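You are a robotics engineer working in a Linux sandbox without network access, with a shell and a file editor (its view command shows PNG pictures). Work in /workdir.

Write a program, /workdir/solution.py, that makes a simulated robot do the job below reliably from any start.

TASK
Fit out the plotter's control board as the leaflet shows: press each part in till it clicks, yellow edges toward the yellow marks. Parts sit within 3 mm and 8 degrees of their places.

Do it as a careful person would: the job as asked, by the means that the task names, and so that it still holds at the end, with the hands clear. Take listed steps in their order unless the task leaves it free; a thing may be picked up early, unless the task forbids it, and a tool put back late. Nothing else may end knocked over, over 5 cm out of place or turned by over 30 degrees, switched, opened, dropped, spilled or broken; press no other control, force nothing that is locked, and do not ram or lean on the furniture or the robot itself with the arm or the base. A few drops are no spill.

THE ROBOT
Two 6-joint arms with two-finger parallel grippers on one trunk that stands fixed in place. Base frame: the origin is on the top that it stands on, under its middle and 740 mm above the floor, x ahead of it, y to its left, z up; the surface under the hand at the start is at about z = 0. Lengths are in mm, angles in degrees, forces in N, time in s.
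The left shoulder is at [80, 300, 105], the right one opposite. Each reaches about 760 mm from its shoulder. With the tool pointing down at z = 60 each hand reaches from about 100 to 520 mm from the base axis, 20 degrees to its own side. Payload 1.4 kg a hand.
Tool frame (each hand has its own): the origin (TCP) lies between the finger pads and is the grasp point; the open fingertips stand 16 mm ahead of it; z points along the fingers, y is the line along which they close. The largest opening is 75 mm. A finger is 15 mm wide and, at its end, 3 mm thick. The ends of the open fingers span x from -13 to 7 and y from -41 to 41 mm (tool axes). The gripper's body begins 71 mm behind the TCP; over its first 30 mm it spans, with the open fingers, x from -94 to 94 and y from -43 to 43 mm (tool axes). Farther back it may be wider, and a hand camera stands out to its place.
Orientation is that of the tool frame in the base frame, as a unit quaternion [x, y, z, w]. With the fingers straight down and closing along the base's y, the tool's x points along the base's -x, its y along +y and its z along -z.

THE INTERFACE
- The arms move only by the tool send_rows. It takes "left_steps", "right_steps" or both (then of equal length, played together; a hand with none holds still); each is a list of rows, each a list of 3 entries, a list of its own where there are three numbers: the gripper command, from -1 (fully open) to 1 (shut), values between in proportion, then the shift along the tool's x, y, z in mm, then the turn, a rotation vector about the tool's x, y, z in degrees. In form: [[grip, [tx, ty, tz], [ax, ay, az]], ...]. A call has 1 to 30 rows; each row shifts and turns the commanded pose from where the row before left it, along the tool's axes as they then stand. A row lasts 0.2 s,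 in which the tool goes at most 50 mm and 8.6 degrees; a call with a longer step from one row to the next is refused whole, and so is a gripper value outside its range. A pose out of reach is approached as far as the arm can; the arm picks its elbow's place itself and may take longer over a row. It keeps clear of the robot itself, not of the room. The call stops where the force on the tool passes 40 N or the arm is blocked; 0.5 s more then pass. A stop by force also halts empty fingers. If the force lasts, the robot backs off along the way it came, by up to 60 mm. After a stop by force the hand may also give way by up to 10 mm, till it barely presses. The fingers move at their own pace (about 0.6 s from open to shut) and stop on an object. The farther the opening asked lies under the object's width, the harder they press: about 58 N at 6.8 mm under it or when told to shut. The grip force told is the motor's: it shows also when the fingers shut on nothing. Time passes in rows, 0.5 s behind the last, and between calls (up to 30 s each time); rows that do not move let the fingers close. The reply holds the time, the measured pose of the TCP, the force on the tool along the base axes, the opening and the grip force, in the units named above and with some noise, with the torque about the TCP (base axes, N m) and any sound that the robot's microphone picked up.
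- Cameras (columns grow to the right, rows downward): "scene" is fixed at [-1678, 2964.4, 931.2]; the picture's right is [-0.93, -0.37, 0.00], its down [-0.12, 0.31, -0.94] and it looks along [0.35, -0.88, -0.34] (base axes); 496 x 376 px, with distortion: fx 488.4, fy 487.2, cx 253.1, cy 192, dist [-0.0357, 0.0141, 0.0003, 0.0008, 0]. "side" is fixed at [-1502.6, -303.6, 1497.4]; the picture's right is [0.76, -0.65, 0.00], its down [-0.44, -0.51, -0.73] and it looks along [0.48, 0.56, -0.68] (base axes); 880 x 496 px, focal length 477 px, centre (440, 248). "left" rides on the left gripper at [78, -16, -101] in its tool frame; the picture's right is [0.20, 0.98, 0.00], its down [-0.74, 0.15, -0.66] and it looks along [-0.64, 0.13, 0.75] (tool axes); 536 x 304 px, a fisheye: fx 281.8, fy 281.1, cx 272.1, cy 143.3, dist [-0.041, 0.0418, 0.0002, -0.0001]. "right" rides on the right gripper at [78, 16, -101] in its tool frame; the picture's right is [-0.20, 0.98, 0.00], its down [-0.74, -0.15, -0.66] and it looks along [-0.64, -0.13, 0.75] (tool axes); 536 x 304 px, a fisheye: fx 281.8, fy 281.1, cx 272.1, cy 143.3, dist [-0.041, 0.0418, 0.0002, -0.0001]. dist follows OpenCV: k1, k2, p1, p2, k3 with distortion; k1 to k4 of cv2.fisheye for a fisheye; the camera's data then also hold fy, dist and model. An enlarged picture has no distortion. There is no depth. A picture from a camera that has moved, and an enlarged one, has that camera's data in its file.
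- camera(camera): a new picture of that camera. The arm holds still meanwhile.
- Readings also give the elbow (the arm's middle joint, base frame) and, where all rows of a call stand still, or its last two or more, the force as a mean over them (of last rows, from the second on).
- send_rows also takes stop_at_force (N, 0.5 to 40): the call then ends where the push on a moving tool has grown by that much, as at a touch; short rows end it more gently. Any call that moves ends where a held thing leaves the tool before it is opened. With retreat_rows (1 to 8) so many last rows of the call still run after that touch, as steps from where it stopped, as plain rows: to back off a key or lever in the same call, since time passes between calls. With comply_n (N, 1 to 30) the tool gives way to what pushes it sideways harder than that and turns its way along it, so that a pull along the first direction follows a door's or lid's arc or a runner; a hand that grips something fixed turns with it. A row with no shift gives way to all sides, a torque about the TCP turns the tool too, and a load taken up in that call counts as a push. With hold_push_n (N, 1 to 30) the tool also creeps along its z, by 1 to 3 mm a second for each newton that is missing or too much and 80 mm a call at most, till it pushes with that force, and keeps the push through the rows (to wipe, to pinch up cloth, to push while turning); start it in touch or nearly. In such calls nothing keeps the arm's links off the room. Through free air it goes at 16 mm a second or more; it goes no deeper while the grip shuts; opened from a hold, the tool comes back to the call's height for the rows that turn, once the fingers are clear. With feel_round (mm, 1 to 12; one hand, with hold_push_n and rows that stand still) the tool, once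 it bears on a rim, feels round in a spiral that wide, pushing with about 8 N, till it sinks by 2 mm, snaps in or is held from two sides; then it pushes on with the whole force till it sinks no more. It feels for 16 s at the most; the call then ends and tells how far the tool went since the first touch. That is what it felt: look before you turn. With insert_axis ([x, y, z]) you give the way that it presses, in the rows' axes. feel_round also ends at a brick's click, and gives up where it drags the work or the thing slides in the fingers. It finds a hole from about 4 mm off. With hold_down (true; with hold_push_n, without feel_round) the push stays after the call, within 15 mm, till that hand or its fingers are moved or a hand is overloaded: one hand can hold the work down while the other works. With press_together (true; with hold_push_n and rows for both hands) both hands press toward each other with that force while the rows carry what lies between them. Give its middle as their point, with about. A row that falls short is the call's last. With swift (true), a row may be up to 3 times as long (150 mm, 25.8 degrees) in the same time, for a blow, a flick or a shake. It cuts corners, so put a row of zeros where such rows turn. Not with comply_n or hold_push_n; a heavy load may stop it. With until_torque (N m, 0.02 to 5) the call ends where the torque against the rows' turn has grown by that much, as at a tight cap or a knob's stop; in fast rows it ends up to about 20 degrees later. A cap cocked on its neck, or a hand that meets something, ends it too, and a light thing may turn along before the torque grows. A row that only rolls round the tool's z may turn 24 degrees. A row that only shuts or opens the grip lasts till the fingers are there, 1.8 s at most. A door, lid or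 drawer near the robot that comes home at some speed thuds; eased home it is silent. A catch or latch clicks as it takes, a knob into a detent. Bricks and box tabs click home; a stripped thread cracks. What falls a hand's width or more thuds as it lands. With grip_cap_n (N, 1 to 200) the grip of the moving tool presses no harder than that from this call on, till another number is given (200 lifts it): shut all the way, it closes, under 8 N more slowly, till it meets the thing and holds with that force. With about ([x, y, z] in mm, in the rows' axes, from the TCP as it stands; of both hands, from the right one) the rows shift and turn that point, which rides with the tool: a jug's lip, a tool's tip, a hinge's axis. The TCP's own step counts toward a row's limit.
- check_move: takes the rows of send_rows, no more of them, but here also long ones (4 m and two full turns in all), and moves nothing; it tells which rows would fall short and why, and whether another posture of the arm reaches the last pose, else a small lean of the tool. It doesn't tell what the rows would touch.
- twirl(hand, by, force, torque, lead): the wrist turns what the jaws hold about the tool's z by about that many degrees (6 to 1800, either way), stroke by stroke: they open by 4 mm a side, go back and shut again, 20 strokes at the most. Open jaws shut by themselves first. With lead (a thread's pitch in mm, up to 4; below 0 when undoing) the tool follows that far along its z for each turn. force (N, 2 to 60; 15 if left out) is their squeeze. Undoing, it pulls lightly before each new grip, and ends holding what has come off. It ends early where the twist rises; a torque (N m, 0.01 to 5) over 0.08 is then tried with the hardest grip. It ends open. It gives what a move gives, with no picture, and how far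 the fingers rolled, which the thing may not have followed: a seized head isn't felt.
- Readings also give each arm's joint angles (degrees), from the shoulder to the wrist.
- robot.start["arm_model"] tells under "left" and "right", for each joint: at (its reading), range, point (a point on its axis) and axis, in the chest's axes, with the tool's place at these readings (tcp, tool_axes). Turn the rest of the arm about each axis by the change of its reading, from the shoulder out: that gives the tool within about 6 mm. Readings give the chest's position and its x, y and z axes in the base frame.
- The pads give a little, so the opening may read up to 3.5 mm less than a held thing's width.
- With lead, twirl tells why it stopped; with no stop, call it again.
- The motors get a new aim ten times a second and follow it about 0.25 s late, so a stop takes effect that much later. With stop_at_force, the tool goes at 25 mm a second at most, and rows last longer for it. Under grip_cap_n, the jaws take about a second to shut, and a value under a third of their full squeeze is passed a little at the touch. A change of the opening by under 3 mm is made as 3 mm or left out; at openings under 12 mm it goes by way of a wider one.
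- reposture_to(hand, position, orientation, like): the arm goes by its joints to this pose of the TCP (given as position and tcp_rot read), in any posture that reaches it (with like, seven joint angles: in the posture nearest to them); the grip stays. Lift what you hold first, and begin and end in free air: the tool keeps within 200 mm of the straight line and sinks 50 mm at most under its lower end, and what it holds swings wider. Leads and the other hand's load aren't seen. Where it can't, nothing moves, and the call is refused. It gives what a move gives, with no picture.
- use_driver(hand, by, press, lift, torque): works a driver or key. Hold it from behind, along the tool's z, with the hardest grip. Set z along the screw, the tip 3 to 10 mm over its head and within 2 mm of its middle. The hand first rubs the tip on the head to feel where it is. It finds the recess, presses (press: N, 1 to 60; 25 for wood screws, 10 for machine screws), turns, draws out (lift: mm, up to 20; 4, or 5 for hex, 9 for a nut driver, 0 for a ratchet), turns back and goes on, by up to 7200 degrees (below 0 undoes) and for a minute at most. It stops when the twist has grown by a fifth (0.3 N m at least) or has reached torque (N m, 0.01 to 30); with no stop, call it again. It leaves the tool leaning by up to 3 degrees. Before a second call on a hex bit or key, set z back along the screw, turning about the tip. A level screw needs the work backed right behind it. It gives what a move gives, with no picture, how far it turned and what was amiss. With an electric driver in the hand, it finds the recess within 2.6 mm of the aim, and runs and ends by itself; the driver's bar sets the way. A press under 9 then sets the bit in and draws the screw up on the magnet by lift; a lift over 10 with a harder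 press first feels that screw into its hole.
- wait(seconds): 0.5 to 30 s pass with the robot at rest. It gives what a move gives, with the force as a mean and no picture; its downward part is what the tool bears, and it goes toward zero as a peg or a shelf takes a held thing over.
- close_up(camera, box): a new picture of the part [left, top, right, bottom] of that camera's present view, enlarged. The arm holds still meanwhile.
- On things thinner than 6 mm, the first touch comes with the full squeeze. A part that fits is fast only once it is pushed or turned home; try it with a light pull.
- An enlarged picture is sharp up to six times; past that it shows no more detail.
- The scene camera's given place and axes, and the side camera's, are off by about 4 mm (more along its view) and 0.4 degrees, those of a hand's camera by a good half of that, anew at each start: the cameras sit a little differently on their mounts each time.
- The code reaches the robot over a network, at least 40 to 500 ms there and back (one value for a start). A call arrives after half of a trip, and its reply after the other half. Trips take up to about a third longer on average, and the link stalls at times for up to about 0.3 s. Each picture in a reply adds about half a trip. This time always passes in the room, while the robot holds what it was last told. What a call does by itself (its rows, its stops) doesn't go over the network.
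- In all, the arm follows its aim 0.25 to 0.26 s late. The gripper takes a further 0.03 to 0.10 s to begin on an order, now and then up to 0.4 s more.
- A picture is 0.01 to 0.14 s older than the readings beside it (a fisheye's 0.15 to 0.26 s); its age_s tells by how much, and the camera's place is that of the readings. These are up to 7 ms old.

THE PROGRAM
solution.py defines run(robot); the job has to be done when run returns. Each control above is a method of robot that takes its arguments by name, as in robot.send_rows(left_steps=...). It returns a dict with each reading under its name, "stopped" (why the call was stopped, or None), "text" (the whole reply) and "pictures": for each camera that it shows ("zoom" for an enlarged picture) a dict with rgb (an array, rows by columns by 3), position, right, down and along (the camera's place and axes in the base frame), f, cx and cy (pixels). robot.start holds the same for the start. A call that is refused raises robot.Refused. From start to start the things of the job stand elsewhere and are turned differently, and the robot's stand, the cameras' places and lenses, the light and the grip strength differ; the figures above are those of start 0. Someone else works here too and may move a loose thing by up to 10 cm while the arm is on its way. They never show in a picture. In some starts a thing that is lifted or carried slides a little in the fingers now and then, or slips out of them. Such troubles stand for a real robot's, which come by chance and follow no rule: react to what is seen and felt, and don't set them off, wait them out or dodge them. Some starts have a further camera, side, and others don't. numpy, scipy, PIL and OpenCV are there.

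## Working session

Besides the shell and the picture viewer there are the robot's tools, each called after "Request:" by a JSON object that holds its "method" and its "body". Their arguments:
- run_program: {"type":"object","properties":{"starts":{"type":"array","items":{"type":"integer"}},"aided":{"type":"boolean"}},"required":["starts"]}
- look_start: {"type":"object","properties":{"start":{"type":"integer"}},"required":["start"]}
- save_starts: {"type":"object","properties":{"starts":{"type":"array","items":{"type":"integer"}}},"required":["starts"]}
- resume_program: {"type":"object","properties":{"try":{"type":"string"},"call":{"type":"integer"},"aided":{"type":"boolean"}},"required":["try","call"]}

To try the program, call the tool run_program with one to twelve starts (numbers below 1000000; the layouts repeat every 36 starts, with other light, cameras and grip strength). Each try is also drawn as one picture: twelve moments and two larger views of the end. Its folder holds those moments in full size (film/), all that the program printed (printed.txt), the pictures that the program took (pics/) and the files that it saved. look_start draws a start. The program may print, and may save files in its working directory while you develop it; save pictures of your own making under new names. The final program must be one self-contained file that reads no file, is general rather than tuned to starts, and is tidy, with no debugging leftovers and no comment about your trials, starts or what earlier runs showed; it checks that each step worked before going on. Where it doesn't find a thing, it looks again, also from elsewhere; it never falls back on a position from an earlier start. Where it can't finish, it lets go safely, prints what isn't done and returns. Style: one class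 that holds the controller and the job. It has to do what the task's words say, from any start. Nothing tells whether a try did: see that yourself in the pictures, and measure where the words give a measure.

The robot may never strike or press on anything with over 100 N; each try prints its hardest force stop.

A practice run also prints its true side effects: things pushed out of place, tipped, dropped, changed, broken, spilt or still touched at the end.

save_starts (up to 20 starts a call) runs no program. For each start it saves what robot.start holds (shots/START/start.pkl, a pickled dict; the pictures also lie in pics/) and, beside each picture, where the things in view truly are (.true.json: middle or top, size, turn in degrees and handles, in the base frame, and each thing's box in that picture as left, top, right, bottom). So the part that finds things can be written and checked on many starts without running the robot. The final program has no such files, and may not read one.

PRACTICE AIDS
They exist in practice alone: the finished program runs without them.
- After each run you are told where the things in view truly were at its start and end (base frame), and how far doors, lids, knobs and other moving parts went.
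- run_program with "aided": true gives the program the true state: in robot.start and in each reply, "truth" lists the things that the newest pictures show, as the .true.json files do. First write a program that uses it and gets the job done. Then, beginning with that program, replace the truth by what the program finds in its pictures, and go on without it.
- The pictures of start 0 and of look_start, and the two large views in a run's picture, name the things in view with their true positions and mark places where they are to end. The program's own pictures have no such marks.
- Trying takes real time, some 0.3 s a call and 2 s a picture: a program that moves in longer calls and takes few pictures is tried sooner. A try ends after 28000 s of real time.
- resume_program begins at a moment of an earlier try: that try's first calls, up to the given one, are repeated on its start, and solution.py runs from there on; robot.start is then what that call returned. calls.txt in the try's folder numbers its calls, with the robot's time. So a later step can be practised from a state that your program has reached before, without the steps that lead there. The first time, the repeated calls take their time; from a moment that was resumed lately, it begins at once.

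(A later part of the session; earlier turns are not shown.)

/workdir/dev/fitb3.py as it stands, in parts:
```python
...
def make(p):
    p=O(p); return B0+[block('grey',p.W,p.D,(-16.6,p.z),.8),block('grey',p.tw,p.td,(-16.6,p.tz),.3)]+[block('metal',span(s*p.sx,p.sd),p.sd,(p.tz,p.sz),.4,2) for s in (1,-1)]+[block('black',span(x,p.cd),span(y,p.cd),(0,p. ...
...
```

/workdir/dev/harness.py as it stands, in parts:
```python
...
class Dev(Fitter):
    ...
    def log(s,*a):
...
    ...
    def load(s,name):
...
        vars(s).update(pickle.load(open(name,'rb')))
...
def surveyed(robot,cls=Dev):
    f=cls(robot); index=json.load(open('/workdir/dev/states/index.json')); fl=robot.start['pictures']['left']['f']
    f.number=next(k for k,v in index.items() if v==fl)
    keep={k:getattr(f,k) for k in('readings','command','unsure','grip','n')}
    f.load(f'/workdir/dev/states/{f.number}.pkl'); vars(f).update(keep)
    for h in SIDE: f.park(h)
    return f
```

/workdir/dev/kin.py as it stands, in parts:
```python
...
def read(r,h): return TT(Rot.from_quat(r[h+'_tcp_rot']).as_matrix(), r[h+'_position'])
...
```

```bash
cd /workdir && cat src/o_survey.py src/p_parts.py
```

```text
    # ------------------------------------------------------------ finding things

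    def loose(self):
        return [part for part in self.parts if not part.hand and part.step is None]

    def forget(self, part):
        self.parts = [other for other in self.parts if other is not part]

    def lying(self, but=None):
        """The solids of the parts that no hand holds."""
        return np.concatenate([np.zeros((0, FACES, 4)), *(placed(part.T, part.shape.solids) for part in self.parts
                                                          if part is not but and not part.hand)])

    def things(self, but=None):
        """The solids of all that lies on the bench."""
        return np.concatenate([placed(self.board, board_shape().solids), self.lying(but),
                               *(placed(T, holder_shape(number).solids) for number, T in self.holders.items())])

    def masked(self, view, but=None):
        """The view with all parts but one as things that may hide others."""
        held = [placed(self.tool(part.hand) @ part.held, part.shape.solids) for part in self.parts if part.hand and part is not but]
        return Record(**{**vars(view), 'blockers': np.concatenate([view.blockers, self.lying(but), *held])})

    def place_leaflet(self, views):
        guess = shift(530, self.board[1, 3], 0) @ turn(2, -90) @ turn(0, 64)
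        start = swarm(*leaflet_tints(), views, guess, (35, 100, 1, .3, .3, 6), self.random, size=1200, rounds=8)[0]
        found = refine(leaflet_shape(), views, belief(start, (15, 15, 1), (.3, .3, 4)), reaches=(8, 6, 4, 3, 2))
        if found.fit > .35 and found.count > 150:
            self.leaflet = placed(found.T, cuboid((-215, -5, -130), (215, 302, 4)))
        return found.fit > .5 and found.count > 150

    def place_holder(self, number, views):
        shape = holder_shape(number)
        guess = self.holders.get(number, self.board @ shift(540 * number - 270, 0, -BOARD_TOP))
        views = [view for view in views if shows(view, guess[None, :3, 3] + grid((-40, 40), (-60, 60), (5,))).sum() > 1][-4:]
        if not views:
            return False
        start = swarm(*top_tints(shape, M.pink), views, guess, (40, 40, 1, .2, .2, 14), self.random, size=1000)[0]
        found = refine(shape, views, belief(start, (10, 10, 1), (.3, .3, 5)), reaches=(6, 4, 3, 2))
        if found.fit > .4 and found.count > 300:
            self.holders[number] = found.T
        return found.fit > .5 and found.count > 300

    def spots(self):
        """Where the middle of a part may be, and how likely that is."""
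        spots = SPOTS.copy()
        x, y, _ = np.abs(carry(inv(self.board), spots)).T
        spots[(x < 112) & (y < 75), 2] += BOARD_TOP
        reach = np.hypot(spots[:, 0] - 60, np.abs(spots[:, 1]) - 300)
        chance = (x < 625) * (reach < 700) * (spots[:, 0] > 0) * np.exp(-.5 * (x / 420) ** 2 - .5 * (y / 260) ** 2)
        return spots, chance

    def overlook(self, wanted):
        """Takes a wide picture of the spots that are wanted most."""
        spots, best = self.spots()[0], (0, None, None)
        points = spots[self.random.choice(len(spots), 250, p=wanted / wanted.sum())]
        for hand in SIDE:
            targets = points[self.random.integers(len(points), size=1500)]
            bearing, roll, height, distance = self.random.uniform((0, 0, 50, 280), (360, 360, 90, 420), (1500, 4)).T
            eyes = shift(targets) @ turn(2, bearing) @ turn(1, 90 + height) @ shift(-distance[:, None] * Z) @ turn(2, roll) @ turn(0, -10)
            for joints in self.postures(hand, eyes)[:40]:
                eye = (forward(self.arm[hand], joints) @ self.mount[hand])[:3, 3]
                gain = self.sees(hand, joints, points[norm(points - eye) < 1.8 * eye[2]]).sum() / (12 + self.effort(hand, joints))
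                best = max(best, (gain, hand, joints), key=lambda option: option[0])
        _, hand, joints = best
        if hand is None:
            raise Setback('there is no place to look from')
        self.park(OTHER[hand])
        self.travel(hand, joints)
        return self.picture(hand)

    def view_cost(self, hand, joints, point, earlier):
        """How badly a point shows from a posture; also when that is too much like earlier lines of sight."""
        sight = point - (forward(self.arm[hand], joints) @ self.mount[hand])[:3, 3]
        alike = max((unit(sight) @ unit(point - eye) for eye in earlier), default=0)
        hidden_share = 1 - self.sees(hand, joints, point + grid((-22, 22), (-22, 22), (8,))).mean()
        return 40 * hidden_share + max(norm(sight) - 240, 0) / 15 + 40 * max(unit(sight)[2] + .62, 0) + 60 * max(alike - .75, 0)

    def face(self, point, earlier=()):
        """Brings a camera to where it sees a point well, unless one is there. Returns its hand."""
        options = [(self.view_cost(hand, self.joints(hand), point, earlier), hand, None) for hand in SIDE]
        if min(options)[0] < 4:
            return min(options)[1]
        for hand, distance in itertools.product(SIDE, (205, 270, 340)):
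            postures = self.vantages(hand, point, distance, (42, 75), 500)
            for joints in postures[np.argsort(self.effort(hand, postures) + self.random.uniform(0, 2, len(postures)))[:14]]:
                options.append((self.view_cost(hand, joints, point, earlier) + self.effort(hand, joints) + 1, hand, joints))
        _, hand, joints = min(options, key=lambda option: option[0])
        if joints is not None:
            self.park(OTHER[hand])
            self.travel(hand, joints)
        return hand

    def examine(self, point, kinds, earlier):
        """Takes a close look at a clue. Returns the part that is there, if any, and where the camera was."""
        view = self.masked(self.picture(self.face(point, earlier), point, 42))
        kind, found = max(((kind, hypotheses(kind, view, point)[0]) for kind in kinds), key=lambda entry: entry[1].score)
        part = new_part(kind, found.T)
        if not (found.good and -8 < lowest(part.shape, part.T) < 36 and gap(middle(part), self.lying()) > 2):
            return None, view.eye[:3, 3]
        note(part, found, view, part)
        self.parts.append(part)
        return part, view.eye[:3, 3]

    def study(self, part):
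        """Looks at a part from other sides, till two views agree on its pose. Forgets it if it isn't there."""
        eyes = [part.view.eye[:3, 3]]
        for _ in range(3):
            view = self.masked(self.picture(self.face(middle(part), eyes), middle(part), part.shape.radius + 16), part)
            eyes.append(view.eye[:3, 3])
            fresh = hypotheses(part.kind, view, middle(part))[:3] + [rated(part.shape, view, part.T, 3, 4)]
            new, old = max(((new, rated(part.shape, part.view, new.T, 3, 3)) for new in fresh),
                           key=lambda pair: pair[0].score + pair[1].score)
            if new.good:
                first, part.yellow = (old, part.view) if old.good else (new, view), 1.
                note(part, *first, belief(new.T, 30, 30))
                if old.good:
                    note(part, new, view, loosened(part, 1.5, .5))
                    part.sure = True
                    return
        self.forget(part)

    def missing(self):
        return Counter(kind for kind, _, _ in STEPS) - Counter(part.kind for part in self.parts)

    def leads(self, sheets, misses, least):
        """The spots where missing parts seem to be, each with the kinds that it may be."""
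        spots, chance = self.spots()
        maps = {kind: clue_map(sheets, kind) * (chance > 0) for kind in self.missing()}
        for part in self.parts:
            for values in maps.values():
                values[norm(spots[:, :2] - middle(part)[:2]) < part.shape.radius * (.6 if part.sure else 1.2)] = 0
        for point, kinds, _ in misses:
            for kind in maps.keys() & kinds:
                maps[kind][norm(spots - point) < 20] *= .55
        leads = []
        for kind, values in maps.items():
            k = values.argmax()
            if values[k] > least:
                leads.append((spots[k].astype(float), [other for other in maps if maps[other][k] >= .6 * values[k]], values[k]))
        return leads

    def nearness(self, point, earlier=()):
        return min(self.view_cost(hand, self.joints(hand), point, earlier) for hand in SIDE)

    def search(self, around=None, rounds=16):
        """Looks over the bench till all parts are found, first of all round a given point."""
        spots, chance = self.spots()
        if around is not None:
            chance = chance * (.02 + np.exp(-.5 * (norm(spots - around) / 70) ** 2))
        views, self.overviews = [self.update(view) for view in self.overviews], []
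        furniture = [partial(self.place_holder, number) for number in (0, 1)] + [self.place_leaflet] * bool(views)
        sheets, misses, seen = [], [], np.zeros(len(spots))
        for count in range(rounds):
            if count or not views:
                with suppress(Setback):
                    views.append(self.overlook(chance * .15 ** seen))
            furniture = [place for place in furniture if not (views and place(views))]
            for view in views[len(sheets):]:
                sheets.append(chart(view, spots, self.board, np.r_[FIXED[3:], [self.leaflet - (0, 0, 0, 6)]]))
                strike(sheets[-1], self.lying())
                seen[sheets[-1].index] += 1
            while sheets and self.follow_lead(sheets, misses, max(.4 - .035 * count, .1)):
                pass
            if not self.missing():
                return

    def follow_lead(self, sheets, misses, least):
        """Takes the handiest close look that is due. Tells whether there was one."""
        looks = [(self.nearness(point) - 10 * strength, point, kinds, None) for point, kinds, strength in self.leads(sheets, misses, least)]
        looks += [(self.nearness(middle(part), [part.view.eye[:3, 3]]), middle(part), None, part) for part in self.loose() if not part.sure]
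        if not looks:
            return False
        _, point, kinds, part = min(looks, key=lambda look: look[0])
        try:
            if part:
                self.study(part)
                if part.sure:
                    for sheet in sheets:
                        strike(sheet, placed(part.T, part.shape.solids))
                else:
                    misses.append((point, [part.kind], part.view.eye[:3, 3]))
            else:
                found, eye = self.examine(point, kinds, [eye for other, _, eye in misses if norm(other - point) < 25])
                misses.append((point, [] if found else kinds, eye))
        except Setback:
            self.forget(part)
            misses.append((point, list(KINDS), point + Z))
        return True
    # ------------------------------------------------------------ planning how to hold a part

    def access(self, hand, shape, T, ways, play, solids):
        """The cost for a hand to come down with each of some grasps on a part at T; infinite where it can't."""
        arm, tools, cost = self.arm[hand], T @ ways.tool, np.full(len(ways.width), np.inf)
        k = np.nonzero((tools[:, 2, 2] < -.6) & (np.abs(tools[:, 2, 1]) < .5))[0]
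        joints = backward(arm, np.array([tools[k], shift(0, 0, max(CRUISE - lowest(shape, T), 20)) @ tools[k]]))
        reach = slack(arm, joints).min(0)
        k, joints, reach = k[reach > 1.5], joints[:, reach > 1.5], reach[reach > 1.5]
        if len(k):
            space = room(hand, tools[k], ways.width[k] + play, solids)
            free = self.clearance(hand, joints, self.furniture(), -99, False).min(0)
            cost[k] = np.where((space > .3) & (free > 8), 8 / np.maximum(space, .3) + 12 / reach + 60 / np.maximum(free, 8)
                               + 8 * (1 + tools[k, 2, 2]) + 60 * tools[k, 2, 1] ** 2, np.inf)
        return cost

    def placing(self, hand, part, ways, goals):
        """The cost of setting a part down at each goal with each grasp."""
        solids = self.things(part)
        return np.array([self.access(hand, part.shape, goal, ways, 6, solids) for goal in goals])

    def relays(self, part, goals):
        """For each hand, some grasps to take a part over with, and what it costs from there to bring it to a goal."""
        ways = grasps(part.kind)
        last = {hand: cheapest(ways, self.placing(hand, part, ways, goals).min(0), 50, self.random) for hand in SIDE}
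        relays = {}
        for hand in SIDE:
            between, final = cheapest(ways, np.zeros(len(ways.cost)), 70, self.random), last[OTHER[hand]]
            between.cost += HANDOVER + (passing(hand, between, final) + final.cost).min(1, initial=np.inf)
            relays[hand] = Record(**{name: np.r_[values, vars(between)[name]] for name, values in vars(last[hand]).items()})
        return relays

    def prospects(self, hand, part, ways, goals, relays):
        """What it costs to bring a part from each grasp to a goal: at once, and by way of each of the other hand's relays."""
        onward = relays[OTHER[hand]]
        return self.placing(hand, part, ways, goals).min(0), HANDOVER + passing(hand, ways, onward) + onward.cost

    def pickup(self, part, goals, relays):
        """The cost, hand and grasp of the best way to pick a part up."""
        ways, solids, best = grasps(part.kind), self.things(part), (np.inf, None, None)
        for hand in SIDE:
            cost = self.access(hand, part.shape, part.T, ways, 7, solids)
            direct = cheapest(ways, cost + self.placing(hand, part, ways, goals).min(0), 1, self.random)
            others = cheapest(ways, cost, 60, self.random)
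            others.cost += self.prospects(hand, part, others, goals, relays)[1].min(1, initial=np.inf)
            for choice in direct, others:
                if choice.cost.min(initial=np.inf) < best[0]:
                    best = choice.cost.min(), hand, some(choice, choice.cost.argmin())
        return best

    # ------------------------------------------------------------ taking, passing and setting down

    def track(self, hand, part, shift_error, turn_error):
        """Takes a close look at a part that the hand is about to take."""
        view = self.masked(self.picture(hand, middle(part), part.shape.radius + 3 * shift_error + 4), part)
        found = rated(part.shape, view, part.T, shift_error + 1, turn_error + 2)
        if not found.good:
            found = hypotheses(part.kind, view, middle(part))[0]
            part.sure = found.good and norm(difference(found.T, part.T)[3:]) < 25
            if not part.sure:
                raise Setback('the part is not where it was')
        if not note(part, found, view, loosened(part, shift_error, turn_error)):
            raise Setback('the part lies the other way round')

    def inspect(self, hand, part, errors=(1.5, .4, 1.5, 1.5, 5, 1.5)):
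        """Looks how a part sits in the fingers. The errors are those of what is known, along the tool's axes."""
        part.T = self.tool(hand) @ part.held
        view = self.masked(self.picture(hand, middle(part), part.shape.radius + 8), part)
        axes = np.kron(np.eye(2), view.tool[:3, :3])
        for doubt in (1, 3):
            known = Record(T=view.tool @ part.held, weight=axes @ np.diag((doubt * np.array(errors)) ** -2.) @ axes.T)
            found = scored(part.shape, view, hunt(part.shape, view, known))
            if found.good:
                same = note(part, found, view, loosened(known, 3, 3))
                part.held = inv(view.tool) @ part.T
                return same
        raise Setback('the part does not sit in the fingers as it should')

    def check_hold(self, part):
        if self.width(part.hand) < part.width - 3.5:
            part.T, part.hand, part.sure = self.tool(part.hand) @ part.held, None, False
            raise Setback('the part has left the fingers')

    def clasp(self, hand, part, way):
        """Shuts the fingers on a part, and checks by their gap that they have it."""
        self.set_width(hand, 0)
        if abs(self.width(hand) + .8 - way.width) > 2.5:
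            self.set_width(hand, way.width + 10)
            self.glide(hand, self.tool(hand) @ shift(0, 0, -45))
            part.sure = False
            raise Setback('the fingers did not shut on the part')
        held = inv(self.tool(hand)) @ part.T
        held[1, 3] += (carry(inv(way.tool), part.shape.centre) - carry(held, part.shape.centre))[1]
        part.hand, part.held, part.width = hand, held, self.width(hand)

    def take(self, hand, part, way):
        """Picks a lying part up."""
        tool, openings = part.T @ way.tool, np.minimum(way.width + np.array([14., 10, 7]), OPEN)
        space = room(hand, np.array([tool] * 3), openings, self.things(part))
        up, rise = unit(Z - tool[2, 1] * tool[:3, 1]), max(CRUISE - lowest(part.shape, part.T), 20)
        self.park(OTHER[hand])
        self.set_width(hand, openings[np.argmax(np.minimum(space, 2.5))])
        self.travel(hand, backward(self.arm[hand], shift(0, 0, rise) @ tool))
        self.track(hand, part, 2, 1)
        self.glide(hand, shift(14 * up) @ part.T @ way.tool)
        self.track(hand, part, .7, .4)
        self.glide(hand, part.T @ way.tool, 5, .5)
        self.clasp(hand, part, way)
        self.glide(hand, shift(0, 0, rise) @ self.tool(hand))
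        self.check_hold(part)
        self.inspect(hand, part)

    def meeting(self, giver, part, way):
        """The giver's joint angles at which the other hand can come up to the part and the giver can draw back."""
        taker, count = OTHER[giver], 6000
        poses = pose(Rotation.random(count, self.random).as_matrix(), self.random.uniform((240, -90, 130), (400, 90, 260), (count, 3)))
        strokes = shift(np.outer((0, -.5, -1), APPROACH * Z))[:, None]
        joints = {giver: backward(self.arm[giver], poses @ inv(part.held) @ strokes), taker: backward(self.arm[taker], poses @ way.tool @ strokes)}
        reach = np.min([slack(self.arm[hand], joints[hand]) for hand in SIDE], (0, 1))
        best = np.inf, None
        for k in np.nonzero(reach > 6)[0][:80]:
            free = min(self.clearance(hand, joints[hand][:, k], self.furniture(), 60).min() for hand in SIDE)
            apart = min(gap(arm_points(self.arm[hand], joints[hand][0, k]), self.arm_solids(OTHER[hand], joints[OTHER[hand]][0, k])).min()
                        for hand in SIDE)
            cost = 200 / reach[k] + 200 / max(free, 1) + 600 / max(apart - 50, 1) + sum(self.effort(hand, joints[hand][0, k]) for hand in SIDE)
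            if free > 12 and apart > 65 and cost < best[0]:
                best = cost, joints[giver][0, k]
        return best[1]

    def hand_over(self, part, way, joints):
        """Passes a part to the other hand, with the giver at these joint angles."""
        giver, taker, width = part.hand, OTHER[part.hand], part.width
        self.park(taker)
        self.set_width(taker, way.width + 10)
        self.travel(giver, joints)
        self.check_hold(part)
        self.inspect(giver, part, (1, .4, 1, 1, 3, 1))
        try:
            self.travel(taker, backward(self.arm[taker], part.T @ way.tool @ shift(0, 0, -APPROACH)))
            self.track(taker, part, 4, 1.5)
            for distance in (30, 12):
                self.glide(taker, part.T @ way.tool @ shift(0, 0, -distance))
                self.track(taker, part, .7, .4)
            self.glide(taker, part.T @ way.tool, 5, .5)
            self.clasp(taker, part, way)
        except Setback:
            self.back_off(taker, part)
            raise
        self.set_width(giver, width + 9)
        self.back_off(giver, part)
        self.check_hold(part)
        self.inspect(taker, part)

    def back_off(self, hand, part):
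        """Draws an empty hand back from a part in the other one."""
        distance = APPROACH - norm(self.tool(hand)[:3, 3] - middle(part))
        if distance > 0:
            self.glide(hand, self.tool(hand) @ shift(0, 0, -distance))
        self.park(hand)

    def let_go(self, part):
        """Opens the fingers just enough and draws them up from a part that stands by itself."""
        hand, part.T = part.hand, self.tool(part.hand) @ part.held
        self.anchor(hand)
        self.set_width(hand, part.width + 6.5)
        part.hand, part.weight = None, belief(part.T, 2, 4).weight
        self.glide(hand, shift(0, 0, max(CRUISE - lowest(part.shape, part.T), 20)) @ self.tool(hand))

    def resting_places(self, part, count):
        """Poses in which a part would lie by itself on the bare bench top, with room round it."""
        places = self.random.uniform((140, -330, 0), (460, 330, 0), (600, 3)) + self.board[1, 3] * Y
        places = places[gap(places + 6 * Z, np.r_[self.things(part), self.furniture()]) > 45][:count]
        rests = resting_poses(part.kind)
        return shift(places) @ turn(2, self.random.uniform(0, 360, len(places))) @ rests[np.arange(len(places)) % len(rests)]

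    def set_aside(self, part):
        """Lays the held part on the bench top."""
        hand, goals = part.hand, self.resting_places(part, 200)
        cost = self.placing(hand, part, one_way(inv(part.held), part.width), goals)[:, 0]
        if not np.isfinite(cost.min(initial=np.inf)):
            raise Setback('there is no place to lay the part')
        tool = goals[cost.argmin()] @ inv(part.held)
        self.park(OTHER[hand])
        self.travel(hand, backward(self.arm[hand], shift(0, 0, CRUISE) @ tool))
        self.glide(hand, shift(0, 0, .5) @ tool, 8, .5)
        self.let_go(part)
```

```bash
cd /workdir && cat src/q_fit.py src/z_run.py src/build.py dev/harness.py dev/dv.py dev/sv.py dev/run_full.py dev/run_survey.py; cat dev/states/index.json; ls dev/states runs
```

```text
    # ------------------------------------------------------------ fitting parts

    def sight_seat(self, hand, seat, board):
        """Makes the board's place more exact as this hand finds it, from a close look at a socket."""
        view = self.masked(self.picture(hand, carry(board.T, seat[:3, 3]), 70))
        found = refine(board_shape(), [view], loosened(board, 1, .2), reaches=(10, 6, 4, 3, 2))
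        if found.fit < .5:
            raise Setback('the socket is not to be seen')
        return found

    def push(self, hand, force, seconds, **options):
        """Presses straight down with the tool."""
        rows = [[self.grip[hand], [0, 0, 0], [0, 0, 0]]] * round(5 * seconds)
        self.readings = self.robot.send_rows(**{hand + '_steps': rows}, hold_push_n=force,
                                             insert_axis=(-self.tool(hand)[2, :3]).tolist(), **options)
        self.listen()
        self.command[hand] = self.joints(hand)
        self.unsure.add(hand)

    def insert(self, part, seat):
        """Brings the held part over its socket and presses it in. Tells whether it clicked."""
        hand, board = part.hand, belief(self.board, 2, .4)

        def over(height):
            return shift(0, 0, height) @ board.T @ seat @ inv(part.held)

        def height():
            return (inv(board.T @ seat) @ self.tool(hand) @ part.held)[2, 3]

        self.park(OTHER[hand])
        self.travel(hand, backward(self.arm[hand], over(max(CRUISE - lowest(part.shape, board.T @ seat), 20))))
        self.check_hold(part)
        board = self.sight_seat(hand, seat, board)
        if not self.inspect(hand, part, (1, .4, 1, 1, 3, 1)):
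            return False
        self.glide(hand, over(16))
        board = self.sight_seat(hand, seat, board)
        self.glide(hand, over(11), 12, .25)
        self.clicked = False
        self.push(hand, 8, 2)
        if height() > 7:
            self.push(hand, 12, 1, feel_round=4)
        for force in (22, 30):
            if height() < 7 and not self.clicked:
                self.push(hand, force, 3)
        if self.clicked:
            self.let_go(part)
        else:
            self.anchor(hand)
            self.glide(hand, over(25))
        return self.clicked

    def in_the_way(self, goal, part):
        """A loose part that lies too near to where another is to go."""
        corners = carry(goal, np.r_[part.shape.corners, [part.shape.centre]])
        return next((other for other in self.loose() if other is not part
                     and min(gap(corners, placed(other.T, other.shape.solids)).min(),
                             gap(carry(other.T, other.shape.corners), placed(goal, part.shape.solids)).min()) < 12), None)

    def pass_on(self, part, onward, costs):
        """Hands the part over with the best grasp for which both arms can meet. Tells whether there was one."""
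        for k in np.argsort(costs)[:min(12, np.isfinite(costs).sum())]:
            joints = self.meeting(part.hand, part, some(onward, k))
            if joints is not None:
                self.hand_over(part, some(onward, k), joints)
                return True
        return False

    def advance(self, step):
        """Makes the next move toward one of the leaflet's steps."""
        kind, x, y = STEPS[step]
        seats = seats_of(kind, x, y)
        goals, part = self.board @ seats, next((part for part in self.parts if part.hand), None)
        if part and part.kind != kind:
            return self.set_aside(part)
        if part:
            way = one_way(inv(part.held), part.width + .8)
            direct = self.placing(part.hand, part, way, goals)[:, 0]
            if direct.min() < 45:
                if self.insert(part, seats[direct.argmin()]):
                    part.step = step
                return
            relays = self.relays(part, goals)
            if not self.pass_on(part, relays[OTHER[part.hand]], self.prospects(part.hand, part, way, goals, relays)[1][0]):
                self.set_aside(part)
            return
        choice = [part for part in self.loose() if part.kind == kind]
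        if not choice:
            raise Setback(f'no {kind} is to be found')
        other = self.in_the_way(goals[0], choice[0])
        if other and other.kind != kind:
            part, goals = other, self.resting_places(other, 8)
            choice = [other]
        elif other:
            choice = [other]
        relays = self.relays(choice[0], goals)
        (cost, hand, way), part = min(((self.pickup(part, goals, relays), part) for part in choice), key=lambda plan: plan[0][0])
        if hand is None:
            raise Setback(f'the {part.kind} can not be taken')
        self.take(hand, part, way)

    def recover(self):
        """Lifts the hands clear and looks again for the parts that are in doubt."""
        for hand in SIDE:
            if hand in self.unsure:
                self.anchor(hand)
            rise = CRUISE + 15 - self.tool(hand)[2, 3]
            if rise > 5:
                self.glide(hand, shift(0, 0, rise) @ self.tool(hand))
        for part in self.loose():
            if not part.sure:
                self.forget(part)
                self.search(middle(part))

    def work(self):
        self.calibrate()
        self.search()
        for step in range(len(STEPS)):
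            for _ in range(12):
                if not any(part.step == step for part in self.parts):
                    try:
                        self.advance(step)
                    except Setback:
                        with suppress(Setback):
                            self.recover()
        for hand in SIDE:
            self.park(hand)
def run(robot):
    Fitter(robot).work()
import glob,sys
src=''.join(open(f).read().rstrip('\n')+'\n\n\n' for f in sorted(glob.glob('/workdir/src/[a-z]_*.py'))).rstrip('\n')+'\n'
src=src.replace('\n\n\n    # ---','\n\n    # ---')
src=src.replace('#LOOKS\n',open('/workdir/src/looks.txt').read())
open('/workdir/dev/main.py','w').write(src)
if len(sys.argv)>1: open('/workdir/solution.py','w').write(src)
import os,sys,pickle,time,json,traceback
os.environ['OMP_NUM_THREADS']='1'
from main import *
import main
cv2.setNumThreads(1)
np.set_printoptions(suppress=True,precision=1,linewidth=200)
NAMES={'controller module':'controller','display module':'display','stepper driver module':'stepper','purple fuse':'fuse','relay':'relay','motor plug':'motor plug','power plug':'power plug','menu knob':'knob'}
class Tap:
    def __init__(s,robot,dev): s.robot=robot; s.dev=dev; s.start=robot.start; s.Refused=robot.Refused; s.calls=0; s.f=open('moves.pkl','wb')
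    def __getattr__(s,name):
        def call(**k):
            s.calls+=1
            try: r=getattr(s.robot,name)(**k)
            except s.Refused as e: s.dev.log('  REFUSED',name,str(e)[:150]); raise
            for t in r.get('truth') or []: s.dev.see(t)
            s.dev.last_truth=r.get('truth') or s.dev.last_truth
            if name=='check_move':
                if 'would meet' in r['text']: s.dev.log('  check:',r['text'][:150])
            elif name not in('camera','close_up'):
                pickle.dump((s.calls,name,k,{a:b for a,b in r.items() if a not in('pictures',)},{h:c.copy() for h,c in s.dev.command.items()}),s.f); s.f.flush()
                odd=[l for l in r['text'].split('\n') if not l.startswith(('time','left_','right_','chest','stops so far','left joints allow','right joints allow'))]
                if odd: s.dev.log('  >>',' | '.join(odd)[:200].replace('; the commanded pose is now the measured one',''))
            return r
        return call
def bare(v):
    return v and Record(**{**vars(v),'cache':{}})
def up(T): return T[2,:3]
_scored=main.scored; LAST=[]
def scored_(shape,view,found):
    r=_scored(shape,view,found); LAST.append(r); del LAST[:-60]; return r
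main.scored=scored_
def sc(r): return 'fit %.2f col %.2f yel %.0f sh %.2f n%d'%(r.fit,r.colour,r.yellow,r.share,r.count)
class Dev(Fitter):
    def see(s,t):
        s.known=[u for u in s.known if not(u['name']==t['name'] and norm(np.subtract(u['centre'],t['centre']))<4)]+[t]
    n=0; tag=''; last_truth=[]; stop_at=None
    def __init__(s,robot,state=None):
        s.logf=open('log.txt','w'); s.t0=time.time(); s.truth={}; s.fitsf=open('fits.pkl','wb')
        now=robot.start
        tap=Tap(robot,s)
        if state: tap.start=pickle.load(open(os.path.dirname(state)+'/start.pkl','rb'))
        s.known=list(tap.start.get('truth') or []); super().__init__(tap)
        pickle.dump({k:v for k,v in tap.start.items()},open('start.pkl','wb'))
        if state:
            s.load(state); tap.calls=s.calls_
            if 'left_position' in now: s.readings=now
    def log(s,*a):
        print(f"[{s.readings['time']:.0f} c{s.robot.calls} v{s.n-1}]",*a,file=s.logf,flush=True)
    def picture(s,hand,target=None,radius=0.):
        v=super().picture(hand,target,radius); v.n=s.n; v.tag=s.tag; v.target=target; v.mount=s.mount[hand].copy(); v.call=s.robot.calls; v.truth=s.last_truth
        w=bare(v); w.rgb=cv2.imencode('.jpg',v.rgb,[1,97])[1]; w.blockers=s.masked(v).blockers[:len(v.blockers)]
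        pickle.dump(w,open(f'view{s.n:03d}.pkl','wb')); s.n+=1
        return v
    def fitted(s,kind,T,**k): pickle.dump((s.n-1,kind,T.copy(),k),s.fitsf); s.fitsf.flush()
    def near_truth(s,kind,c,fresh=False):
        t=[t for t in (s.last_truth if fresh else s.known) if NAMES.get(t['name'])==kind]
        if not t: return '-'
        t=min(t,key=lambda t:norm(t['centre']-c)); return f"d{(c-t['centre']).round().astype(int)} tilt {t.get('tilt')} yaw {t.get('yaw')}"
    def pp(s,p): return f"{p.kind} {middle(p).round().astype(int)} up{up(p.T)} low {lowest(p.shape,p.T):.1f} y{p.yellow:.1f} | {s.near_truth(p.kind,middle(p))}"
    def calibrate(s):
        s.tag='calib'; super().calibrate(); s.log('calibrated',s.board[:2,3],len(s.sightings)); s.save('calib.pkl')
    def overlook(s,w):
        s.tag='over'; v=super().overlook(w); s.log('overlook',v.hand,v.eye[:3,3].round()); return v
    def examine(s,point,kinds,earlier):
        s.tag='exam'; p,e=super().examine(point,kinds,earlier)
        if p: s.fitted(p.kind,p.T)
        s.log('examine',point.round(),kinds,'best %.2f'%max(r.score for r in LAST[-8*len(kinds):]),s.pp(p) if p else 'NONE '+s.near_truth(kinds[0],point)); return p,e
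    def study(s,p):
        s.tag='study'; super().study(p); s.fitted(p.kind,p.T); s.log('  study','ok' if p.sure else 'FAILED',s.pp(p))
    def search(s,*a,**k):
        s.log('search',a); super().search(*a,**k); s.log('searched; missing',dict(s.missing()),'holders',list(s.holders))
    def track(s,hand,p,*a):
        s.tag='track'; T=p.T
        try: super().track(hand,p,*a)
        finally: s.fitted(p.kind,LAST[-1].T,prior=T); s.log('    track',sc(LAST[-1]),difference(p.T,T,p.shape.centre))
    def inspect(s,hand,p,*a):
        s.tag='inspect'; T=p.held
        try: return super().inspect(hand,p,*a)
        finally: s.fitted(p.kind,LAST[-1].T,held=p.held); s.log('    inspect',sc(LAST[-1]),difference(p.held,T,p.shape.centre),'y%.1f'%p.yellow)
    def take(s,hand,p,way):
        s.log('  take',hand,s.pp(p),'w %.1f cost %.0f'%(way.width,way.cost),'down %.2f'%(p.T@way.tool)[2,2]); super().take(hand,p,way)
    def clasp(s,hand,p,way):
        e=difference(s.tool(hand),p.T@way.tool)
        try: super().clasp(hand,p,way)
        finally: s.log('    clasp w %.1f/%.1f'%(s.width(hand),way.width),'err',e)
    def hand_over(s,p,way,j):
        s.log('  hand_over',p.hand,'w %.1f cost %.0f'%(way.width,way.cost),'angle %.0f'%np.degrees(np.arccos(inv(p.held)[:3,2]@way.tool[:3,2])),j.round()); super().hand_over(p,way,j)
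    def set_aside(s,p): s.log('  set_aside',p.kind); super().set_aside(p)
    def sight_seat(s,hand,seat,board):
        s.tag='seat'; r=super().sight_seat(hand,seat,board); s.fitted('board',r.T); s.seat_=r.T@seat
        s.log('    seat %.2f'%r.fit,difference(r.T,board.T,seat[:3,3])); return r
    def state(s,hand):
        p=Fitter.load(s,hand); return difference(s.tool(hand)@p.held,s.seat_) if p else ''
    def push(s,hand,force,*a,**k):
        b=s.state(hand); super().push(hand,force,*a,**k); s.log('    push',force,k or '',b,'->',s.state(hand),'F',s.readings[hand+'_force'])
    def insert(s,p,seat):
        s.log('  insert',p.hand,p.kind,'down %.2f'%(s.board@seat@inv(p.held))[2,2]); h=p.hand; r=super().insert(p,seat)
        s.log('  inserted',r)
        return r
    def advance(s,step):
        s.save(f'state{s.robot.calls:04d}.pkl'); s.log('STEP',step,STEPS[step][0],'cpu %.0f real %.0f'%(time.process_time(),time.time()-s.t0))
        try: super().advance(step)
        except Setback as e: s.log('  SETBACK',e,[f.name for f in traceback.extract_tb(e.__traceback__) if 'main' in f.filename]); raise
    def save(s,name):
        s.calls_=s.robot.calls
        d={k:v for k,v in vars(s).items() if k not in('robot','logf','fitsf','t0')}
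        d['readings']={k:v for k,v in s.readings.items() if k!='pictures'}
        d['parts']=[Record(**{**vars(p),'shape':None,'view':bare(p.view) if not p.sure else None}) for p in s.parts]; d['overviews']=[bare(v) for v in s.overviews]
        pickle.dump(d,open(name,'wb'))
    def load(s,name):
        if name in SIDE: return Fitter.load(s,name)
        vars(s).update(pickle.load(open(name,'rb')))
        for p in s.parts: p.shape=part_shape(p.kind)
def surveyed(robot,cls=Dev):
    f=cls(robot); index=json.load(open('/workdir/dev/states/index.json')); fl=robot.start['pictures']['left']['f']
    f.number=next(k for k,v in index.items() if v==fl)
    keep={k:getattr(f,k) for k in('readings','command','unsure','grip','n')}
    f.load(f'/workdir/dev/states/{f.number}.pkl'); vars(f).update(keep)
    for h in SIDE: f.park(h)
    return f
import os
os.environ['OMP_NUM_THREADS']='1'
import sys,time,glob,pickle,json
from main import *
from show import tile,load as load_
def load(f):
    v=load_(f)
    if hasattr(v,'rgb') and v.rgb.ndim<3: v.rgb=cv2.imdecode(v.rgb,1)
    return v
def stream(f):
    f=open(f,'rb'); out=[]
    while True:
        try: out.append(pickle.load(f))
        except EOFError: return out
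def SH(k): return board_shape() if k=='board' else part_shape(k)
cv2.setNumThreads(1)
np.set_printoptions(suppress=True,precision=2,linewidth=170)
def views(d,gain=True):
    V=[load(f) for f in sorted(glob.glob(f'/workdir/runs/{d}/view*.pkl'))]
    for h in SIDE:
        if V and not hasattr(V[0],'gain'): g=BENCH/bench_colour([v.rgb for v in V if v.hand==h])
        else: continue
        for v in V:
            if v.hand==h: v.gain_=g
    for v in V:
        if hasattr(v,'gain_'): v.gain=v.gain_
    return V
def draw(v,items,scale=1.,label=None,r=1.):
    im=cv2.resize(v.rgb,None,fx=scale,fy=scale,interpolation=cv2.INTER_CUBIC if scale>=1 else cv2.INTER_AREA)
    for sh,T in items:
        o=seen_outline(sh,T,v)
        for u in (project(v,carry(T,o.point))+.5)*scale-.5: cv2.circle(im,tuple((u*16).astype(int).tolist()),int(16*r),(255,0,255),-1,cv2.LINE_AA,4)
    im=np.ascontiguousarray(im[::-1,::-1])
    if label is not None: cv2.putText(im,str(label),(3,16),0,.5,(255,255,0),1,cv2.LINE_AA)
    return im
def views16(d):
    V=views(d)
    for v in V:
        v.eye=shift(0,0,6)@v.eye; v.tool=shift(0,0,6)@v.tool; v.blockers=placed(shift(0,0,6),v.blockers)
    return V
D16=[os.path.basename(os.path.dirname(f)) for f in sorted(glob.glob('/workdir/runs/016_*/final.pkl'))]
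def restore(d,name):
    st=load(f'/workdir/runs/{d}/start.pkl'); f=Fitter(Record(start=st)); vars(f).update(load(f'/workdir/runs/{d}/{name}'))
    for p in f.parts: p.shape=part_shape(p.kind)
    return f
import sys; sys.path.insert(0,'/workdir/dev')
from dv import *
cols,scale=int(sys.argv[2]),float(sys.argv[3]); d=sys.argv[1]
ims=[]
for i in sys.argv[4:]:
    if ':' in i: d,i=i.split(':')
    fits=stream(f'/workdir/runs/{d}/fits.pkl') if os.path.exists(f'/workdir/runs/{d}/fits.pkl') else []
    v=load(f'/workdir/runs/{d}/view{int(i):03d}.pkl')
    ims.append(draw(v,[] if os.environ.get('RAW') else [(SH(k),T) for n,k,T,_ in fits if n==int(i)],scale,f'{d[-2:]}:{i} {v.hand} {v.tag}',.6))
tile(ims,cols)
import sys; sys.path.insert(0,'/workdir/dev')
from harness import *
def run(robot):
    f=Dev(robot)
    try: f.work()
    finally:
        f.log('END cpu %.0f real %.0f'%(time.process_time(),time.time()-f.t0))
        print('fitted',sorted(p.step for p in f.parts if p.step is not None))
import sys; sys.path.insert(0,'/workdir/dev')
from harness import *
def run(robot):
    f=Dev(robot); f.calibrate(); f.search(); f.save(f'state{f.robot.calls:04d}.pkl')
    f.log('cpu %.0f real %.0f'%(time.process_time(),time.time()-f.t0))
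    for h in SIDE: f.park(h)
    print('missing',dict(f.missing()),'t',f.readings['time'])
{"0": 281.8, "1": 281.8, "2": 281.8, "3": 281.8, "4": 281.8, "5": 281.8}dev/states:
0.pkl
1.pkl
2.pkl
3.pkl
4.pkl
5.pkl
index.json

runs:
002_start1
003_start0
004_start0
005_start0
006_start0
007_start1
007_start2
007_start4
007_start5
008_start1
008_start4
008_start5
009_start1
010_start1
010_start3
010_start8
011_start3
011_start8
012_start3
013_start1
014_start1
015_start0
015_start1
015_start10
015_start2
015_start3
015_start4
015_start5
015_start6
015_start7
015_start9
016_start11
016_start12
016_start13
016_start14
016_start15
016_start16
016_start17
016_start18
017_start13
017_start3
018_start13
018_start3
019_start3
019_start5
020_start3
020_start5
021_start4
021_start8
022_start3
022_start5
023_start3
023_start5
024_start0
024_start1
024_start2
024_start3
024_start4
024_start5
025_start0
025_start1
025_start4
025_start5
026_start0
027_start0
027_start1
027_start2
027_start3
```

```bash
cd /workdir && python3 - <<'E'
import pickle,json,numpy as np
for n in range(6):
    st=pickle.load(open(f'runs/024_start{n}/start.pkl','rb'))
    print(n,st['left_position'],st['pictures']['left']['position'],st['pictures']['scene']['position'])
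for d in ['025_start0','025_start1','027_start1','027_start2']:
    st=pickle.load(open(f'runs/{d}/start.pkl','rb'))
    print(d,st['left_position'],st['pictures']['left']['position'],st['pictures']['scene']['position'])
for t in st['truth']: print(t)
E
```

```text
0 [396.3, 295.9, 114.8] [320.4 278.9 216.5] [-1678.   2964.4   931.2]
1 [396.5, 296.4, 118.8] [319.5 281.2 220.1] [-665.1 2759.6  570.6]
2 [397.0, 296.1, 115.2] [319.3 280.2 216.8] [-2011.3  2182.6   776. ]
3 [397.2, 296.0, 116.3] [319.6 281.  217.6] [-877.  2807.4  828.7]
4 [395.1, 296.0, 109.8] [318.  280.9 211.5] [-1036.3  2934.6   928.8]
5 [398.0, 296.1, 116.2] [322.5 280.2 217.2] [-1676.3  3287.2  1024.9]
025_start0 [396.3, 295.9, 114.8] [320.4 278.9 216.5] [-1678.   2964.4   931.2]
025_start1 [396.5, 296.4, 118.8] [319.5 281.2 220.1] [-665.1 2759.6  570.6]
027_start1 [396.5, 296.4, 118.8] [319.5 281.2 220.1] [-665.1 2759.6  570.6]
027_start2 [397.0, 296.1, 115.2] [319.3 280.2 216.8] [-2011.3  2182.6   776. ]
{'name': 'controller module', 'centre': [156.0, -64.0, 9.0], 'size': [44.0, 18.0, 18.0], 'yaw': 172.0, 'tilt': 0, 'foot_top_z': [0.0, 18.0]}
{'name': 'display module', 'centre': [455.0, -63.0, 8.0], 'size': [38.0, 29.0, 16.0], 'yaw': 164.0, 'tilt': 0, 'foot_top_z': [0.0, 17.0]}
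{'name': 'stepper driver module', 'centre': [301.0, -53.0, 23.0], 'size': [15.0, 21.0, 25.0], 'yaw': 70.0, 'tilt': 0, 'foot_top_z': [11.0, 36.0]}
{'name': 'stepper driver module', 'centre': [314.0, 342.0, 13.0], 'size': [15.0, 21.0, 25.0], 'yaw': -81.0, 'tilt': 180, 'foot_top_z': [0.0, 25.0]}
{'name': 'purple fuse', 'centre': [430.0, 100.0, 2.0], 'size': [19.0, 5.0, 20.0], 'yaw': -128.0, 'tilt': 87, 'foot_top_z': [-1.0, 6.0]}
{'name': 'relay', 'centre': [229.0, -254.0, 15.0], 'size': [16.0, 22.0, 32.0], 'yaw': 82.0, 'tilt': 97, 'foot_top_z': [3.0, 27.0]}
{'name': 'motor plug', 'centre': [314.0, -8.0, 21.0], 'size': [22.0, 13.0, 24.0], 'yaw': 119.0, 'tilt': 0, 'foot_top_z': [9.0, 33.0]}
{'name': 'motor plug', 'centre': [432.0, -257.0, 7.0], 'size': [22.0, 13.0, 24.0], 'yaw': 29.0, 'tilt': 90, 'foot_top_z': [0.0, 13.0]}
{'name': 'motor plug', 'centre': [432.0, -355.0, 7.0], 'size': [22.0, 13.0, 24.0], 'yaw': 60.0, 'tilt': 90, 'foot_top_z': [0.0, 13.0]}
{'name': 'power plug', 'centre': [369.0, -248.0, 6.0], 'size': [13.0, 13.0, 24.0], 'yaw': 58.0, 'tilt': 90, 'foot_top_z': [0.0, 13.0]}
{'name': 'menu knob', 'centre': [346.0, -443.0, 9.0], 'size': [19.0, 19.0, 18.0], 'yaw': -78.0, 'tilt': 0, 'foot_top_z': [0.0, 18.0]}
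{'name': 'parts holder', 'centre': [315.0, 200.0, 8.0], 'size': [176.0, 120.0, 15.0], 'yaw': -90.0, 'tilt': 0, 'foot_top_z': [0.0, 15.0]}
{'name': 'parts holder', 'centre': [231.0, -336.0, 8.0], 'size': [176.0, 120.0, 15.0], 'yaw': -98.0, 'tilt': 0, 'foot_top_z': [0.0, 15.0]}
{'name': 'leaflet', 'centre': [642.0, -92.0, 133.0], 'size': [420.0, 193.0, 265.0], 'yaw': -93.0, 'tilt': 0, 'foot_top_z': [0.0, 265.0]}
```

Request:
{"method": "look_start", "body": {"start": 1}}

```text
time: 0.0
left_position: [396.5, 296.4, 118.8]
left_tcp_rot: [-0.001, 1.0, -0.002, -0.009]
left_force: [-0.1, -0.4, 0.2]
left_ft_torque: [-0.02, 0.0, -0.03]
left_width: 75.0
left_gripper_force: 0.1
left_joint angles: [0.4, 25.3, 0.0, 75.1, 80.6, 89.8, 0.6]
left_elbow: [193.0, 299.0, 344.0]
right_position: [397.0, -296.4, 121.6]
right_tcp_rot: [0.003, 1.0, 0.002, -0.015]
right_force: [-0.5, -0.4, 0.3]
right_ft_torque: [0.01, 0.0, -0.05]
right_width: 75.0
right_gripper_force: 0.0
right_joint angles: [0.4, 26.2, 0.0, 73.3, 82.1, 89.8, 0.7]
right_elbow: [197.0, -299.0, 342.0]
chest position: [0.0, -0.1, 105.1]
chest axes: [[1.0, 0.0, 0.0], [0.0, 1.0, 0.0], [0.0, 0.0, 1.0]]
pictures: runs/028_start1/pics/000_scene.png, runs/028_start1/pics/000_right.png, runs/028_start1/pics/000_left.png, runs/028_start1/pics/000_side.png
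```

```bash
cd /workdir && python3 - <<'E'
import pickle,json,numpy as np
ix={}
for n in range(6):
    st=pickle.load(open(f'runs/024_start{n}/start.pkl','rb'))
    ix[n]=float(st['pictures']['scene']['position'][0])
json.dump(ix,open('dev/states/index.json','w'))
E
sed -i "s/fl=robot.start\['pictures'\]\['left'\]\['f'\]/fl=float(robot.start['pictures']['scene']['position'][0])/" dev/harness.py; grep -n "fl=" dev/harness.py; cat runs/026_start0/log.txt | tail -30
```

```text
115:    f=cls(robot); index=json.load(open('/workdir/dev/states/index.json')); fl=float(robot.start['pictures']['scene']['position'][0])
[19 c11 v-1]   wait lead [0.09 0.47 0.21 0.24 0.11 0.33] q [1.11 0.08 1.14 0.48 1.24 0.97]
[20 c12 v-1]   wait lead [0.09 0.47 0.21 0.24 0.11 0.33] q [1.11 0.08 1.14 0.48 1.24 0.97]
[21 c13 v-1]   wait lead [0.08 0.49 0.16 0.26 0.11 0.32] q [1.12 0.06 1.19 0.46 1.24 0.98]
[25 c14 v-1]   wait lead [0.07 0.51 0.12 0.29 0.11 0.31] q [1.13 0.04 1.23 0.43 1.24 0.99]
[26 c15 v-1] +.1 lead [ 0.08  0.62 -0.18  0.42  0.26  0.32] q [1.22 0.03 1.63 0.4  1.19 1.08]
[26 c16 v-1] +.1 lead [ 0.12  0.58 -0.02  0.39  0.2   0.46] q [1.28 0.17 1.57 0.53 1.35 1.04]
[27 c17 v-1] +.1 lead [0.24 0.67 0.11 0.28 0.39 0.58] q [1.26 0.18 1.54 0.74 1.26 1.02]
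[28 c18 v-1] +.1 lead [0.18 0.61 0.07 0.37 0.14 0.04] q [1.42 0.34 1.68 0.75 1.61 1.66]
[29 c19 v-1]   wait lead [ 0.14  0.59  0.05  0.34  0.04 -0.01] q [1.46 0.36 1.7  0.78 1.71 1.71]
[30 c20 v-1]   wait lead [ 0.14  0.59  0.05  0.34  0.04 -0.01] q [1.46 0.36 1.7  0.78 1.71 1.71]
[31 c21 v-1] -.2 lead [-0.06  0.23 -0.05 -0.04 -0.17 -0.1 ] q [1.46 0.52 1.6  0.96 1.72 1.6 ]
[32 c22 v-1] -.2 lead [-0.08 -0.04 -0.2  -0.22 -0.37 -0.23] q [1.28 0.59 1.55 0.94 1.72 1.53]
[33 c23 v-1] -.2 lead [-0.18 -0.18 -0.38 -0.1  -0.26 -0.31] q [1.18 0.53 1.53 0.62 1.41 1.41]
[34 c24 v-1] -.2 lead [-0.24 -0.34  0.02 -0.18 -0.19 -0.48] q [1.04 0.49 0.93 0.5  1.14 1.38]
[35 c25 v-1] -.2 lead [-0.16 -0.55 -0.14 -0.3  -0.19 -0.39] q [0.76 0.5  0.89 0.42 0.94 1.09]
[36 c26 v-1] -.2 lead [-0.24 -0.76 -0.16 -0.26 -0.32 -0.49] q [0.64 0.51 0.71 0.18 0.87 0.99]
[37 c27 v-1] -.2 lead [-0.36 -0.8  -0.28 -0.34 -0.56 -0.58] q [0.56 0.35 0.63 0.06 0.91 0.88]
[38 c28 v-1]   wait lead [-0.38 -0.76 -0.33 -0.22 -0.61 -0.63] q [ 0.58  0.31  0.68 -0.06  0.96  0.93]
[39 c29 v-1]   wait lead [-0.37 -0.78 -0.29 -0.25 -0.61 -0.62] q [ 0.57  0.33  0.64 -0.03  0.96  0.92]
[40 c30 v-1]   wait lead [-0.37 -0.78 -0.29 -0.25 -0.61 -0.62] q [ 0.57  0.33  0.64 -0.03  0.96  0.92]
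[44 c31 v-1]   wait lead [-0.3  -0.77 -0.25 -0.25 -0.51 -0.55] q [ 0.5   0.32  0.6  -0.03  0.86  0.85]
[49 c33 v-1] dither lead [ 0.05  0.03  0.03  0.05 -0.05 -0.04] q [-0.05 -0.03 -0.03 -0.05  0.05  0.04]
[50 c34 v-1]   wait lead [ 0.06  0.01  0.05  0.04 -0.05 -0.03] q [-0.06 -0.01 -0.05 -0.04  0.05  0.03]
[51 c35 v-1]   wait lead [ 0.06  0.01  0.05  0.04 -0.05 -0.03] q [-0.06 -0.01 -0.05 -0.04  0.05  0.03]
[56 c37 v-1] dither lead [-0.07 -0.17 -0.03 -0.25 -0.18 -0.17] q [0.07 0.17 0.03 0.25 0.18 0.17]
[57 c38 v-1]   wait lead [-0.09 -0.08 -0.12 -0.14 -0.22 -0.18] q [0.09 0.08 0.12 0.14 0.22 0.18]
[58 c39 v-1]   wait lead [-0.1  -0.1  -0.08 -0.17 -0.22 -0.19] q [0.1  0.1  0.08 0.17 0.22 0.19]
[64 c41 v-1] dither lead [-0.01 -0.05 -0.23  0.02 -0.01  0.12] q [ 0.01  0.05  0.23 -0.02  0.01 -0.12]
[65 c42 v-1]   wait lead [ 0.   -0.07 -0.2   0.02 -0.01  0.13] q [-0.    0.07  0.2  -0.02  0.01 -0.13]
[66 c43 v-1]   wait lead [ 0.   -0.07 -0.18 -0.01 -0.01  0.13] q [-0.    0.07  0.18  0.01  0.01 -0.13]
```

View /workdir/runs/028_start1/pics/000_side.png

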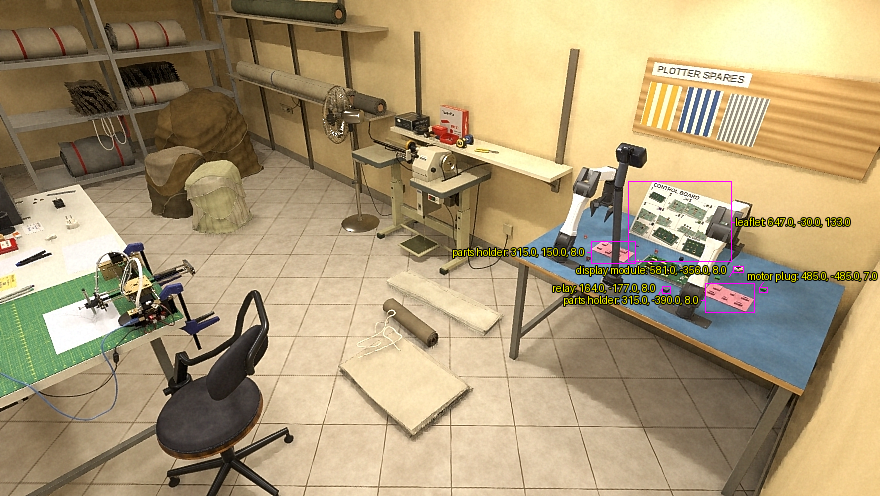

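```bash
cd /workdir && cp solution.py dev/exp_stuck.py && cat >> dev/harness.py <<'E'
def guarded(body,make=surveyed):
    def run(robot):
        f=make(robot)
        try: body(f)
        except Exception: f.log('EXC',traceback.format_exc()[-900:])
        f.log('END cpu %.0f real %.0f'%(time.process_time(),time.time()-f.t0))
    return run
E
python3 - <<'E'
s=open('/workdir/solution.py').read()
s=s.replace("def run(robot):\n    f=surveyed(robot)\n","def body(f):\n")+"\nrun=guarded(body)\n"
open('/workdir/solution.py','w').write(s)
E
python3 src/build.py
```

```text
(no output)
```

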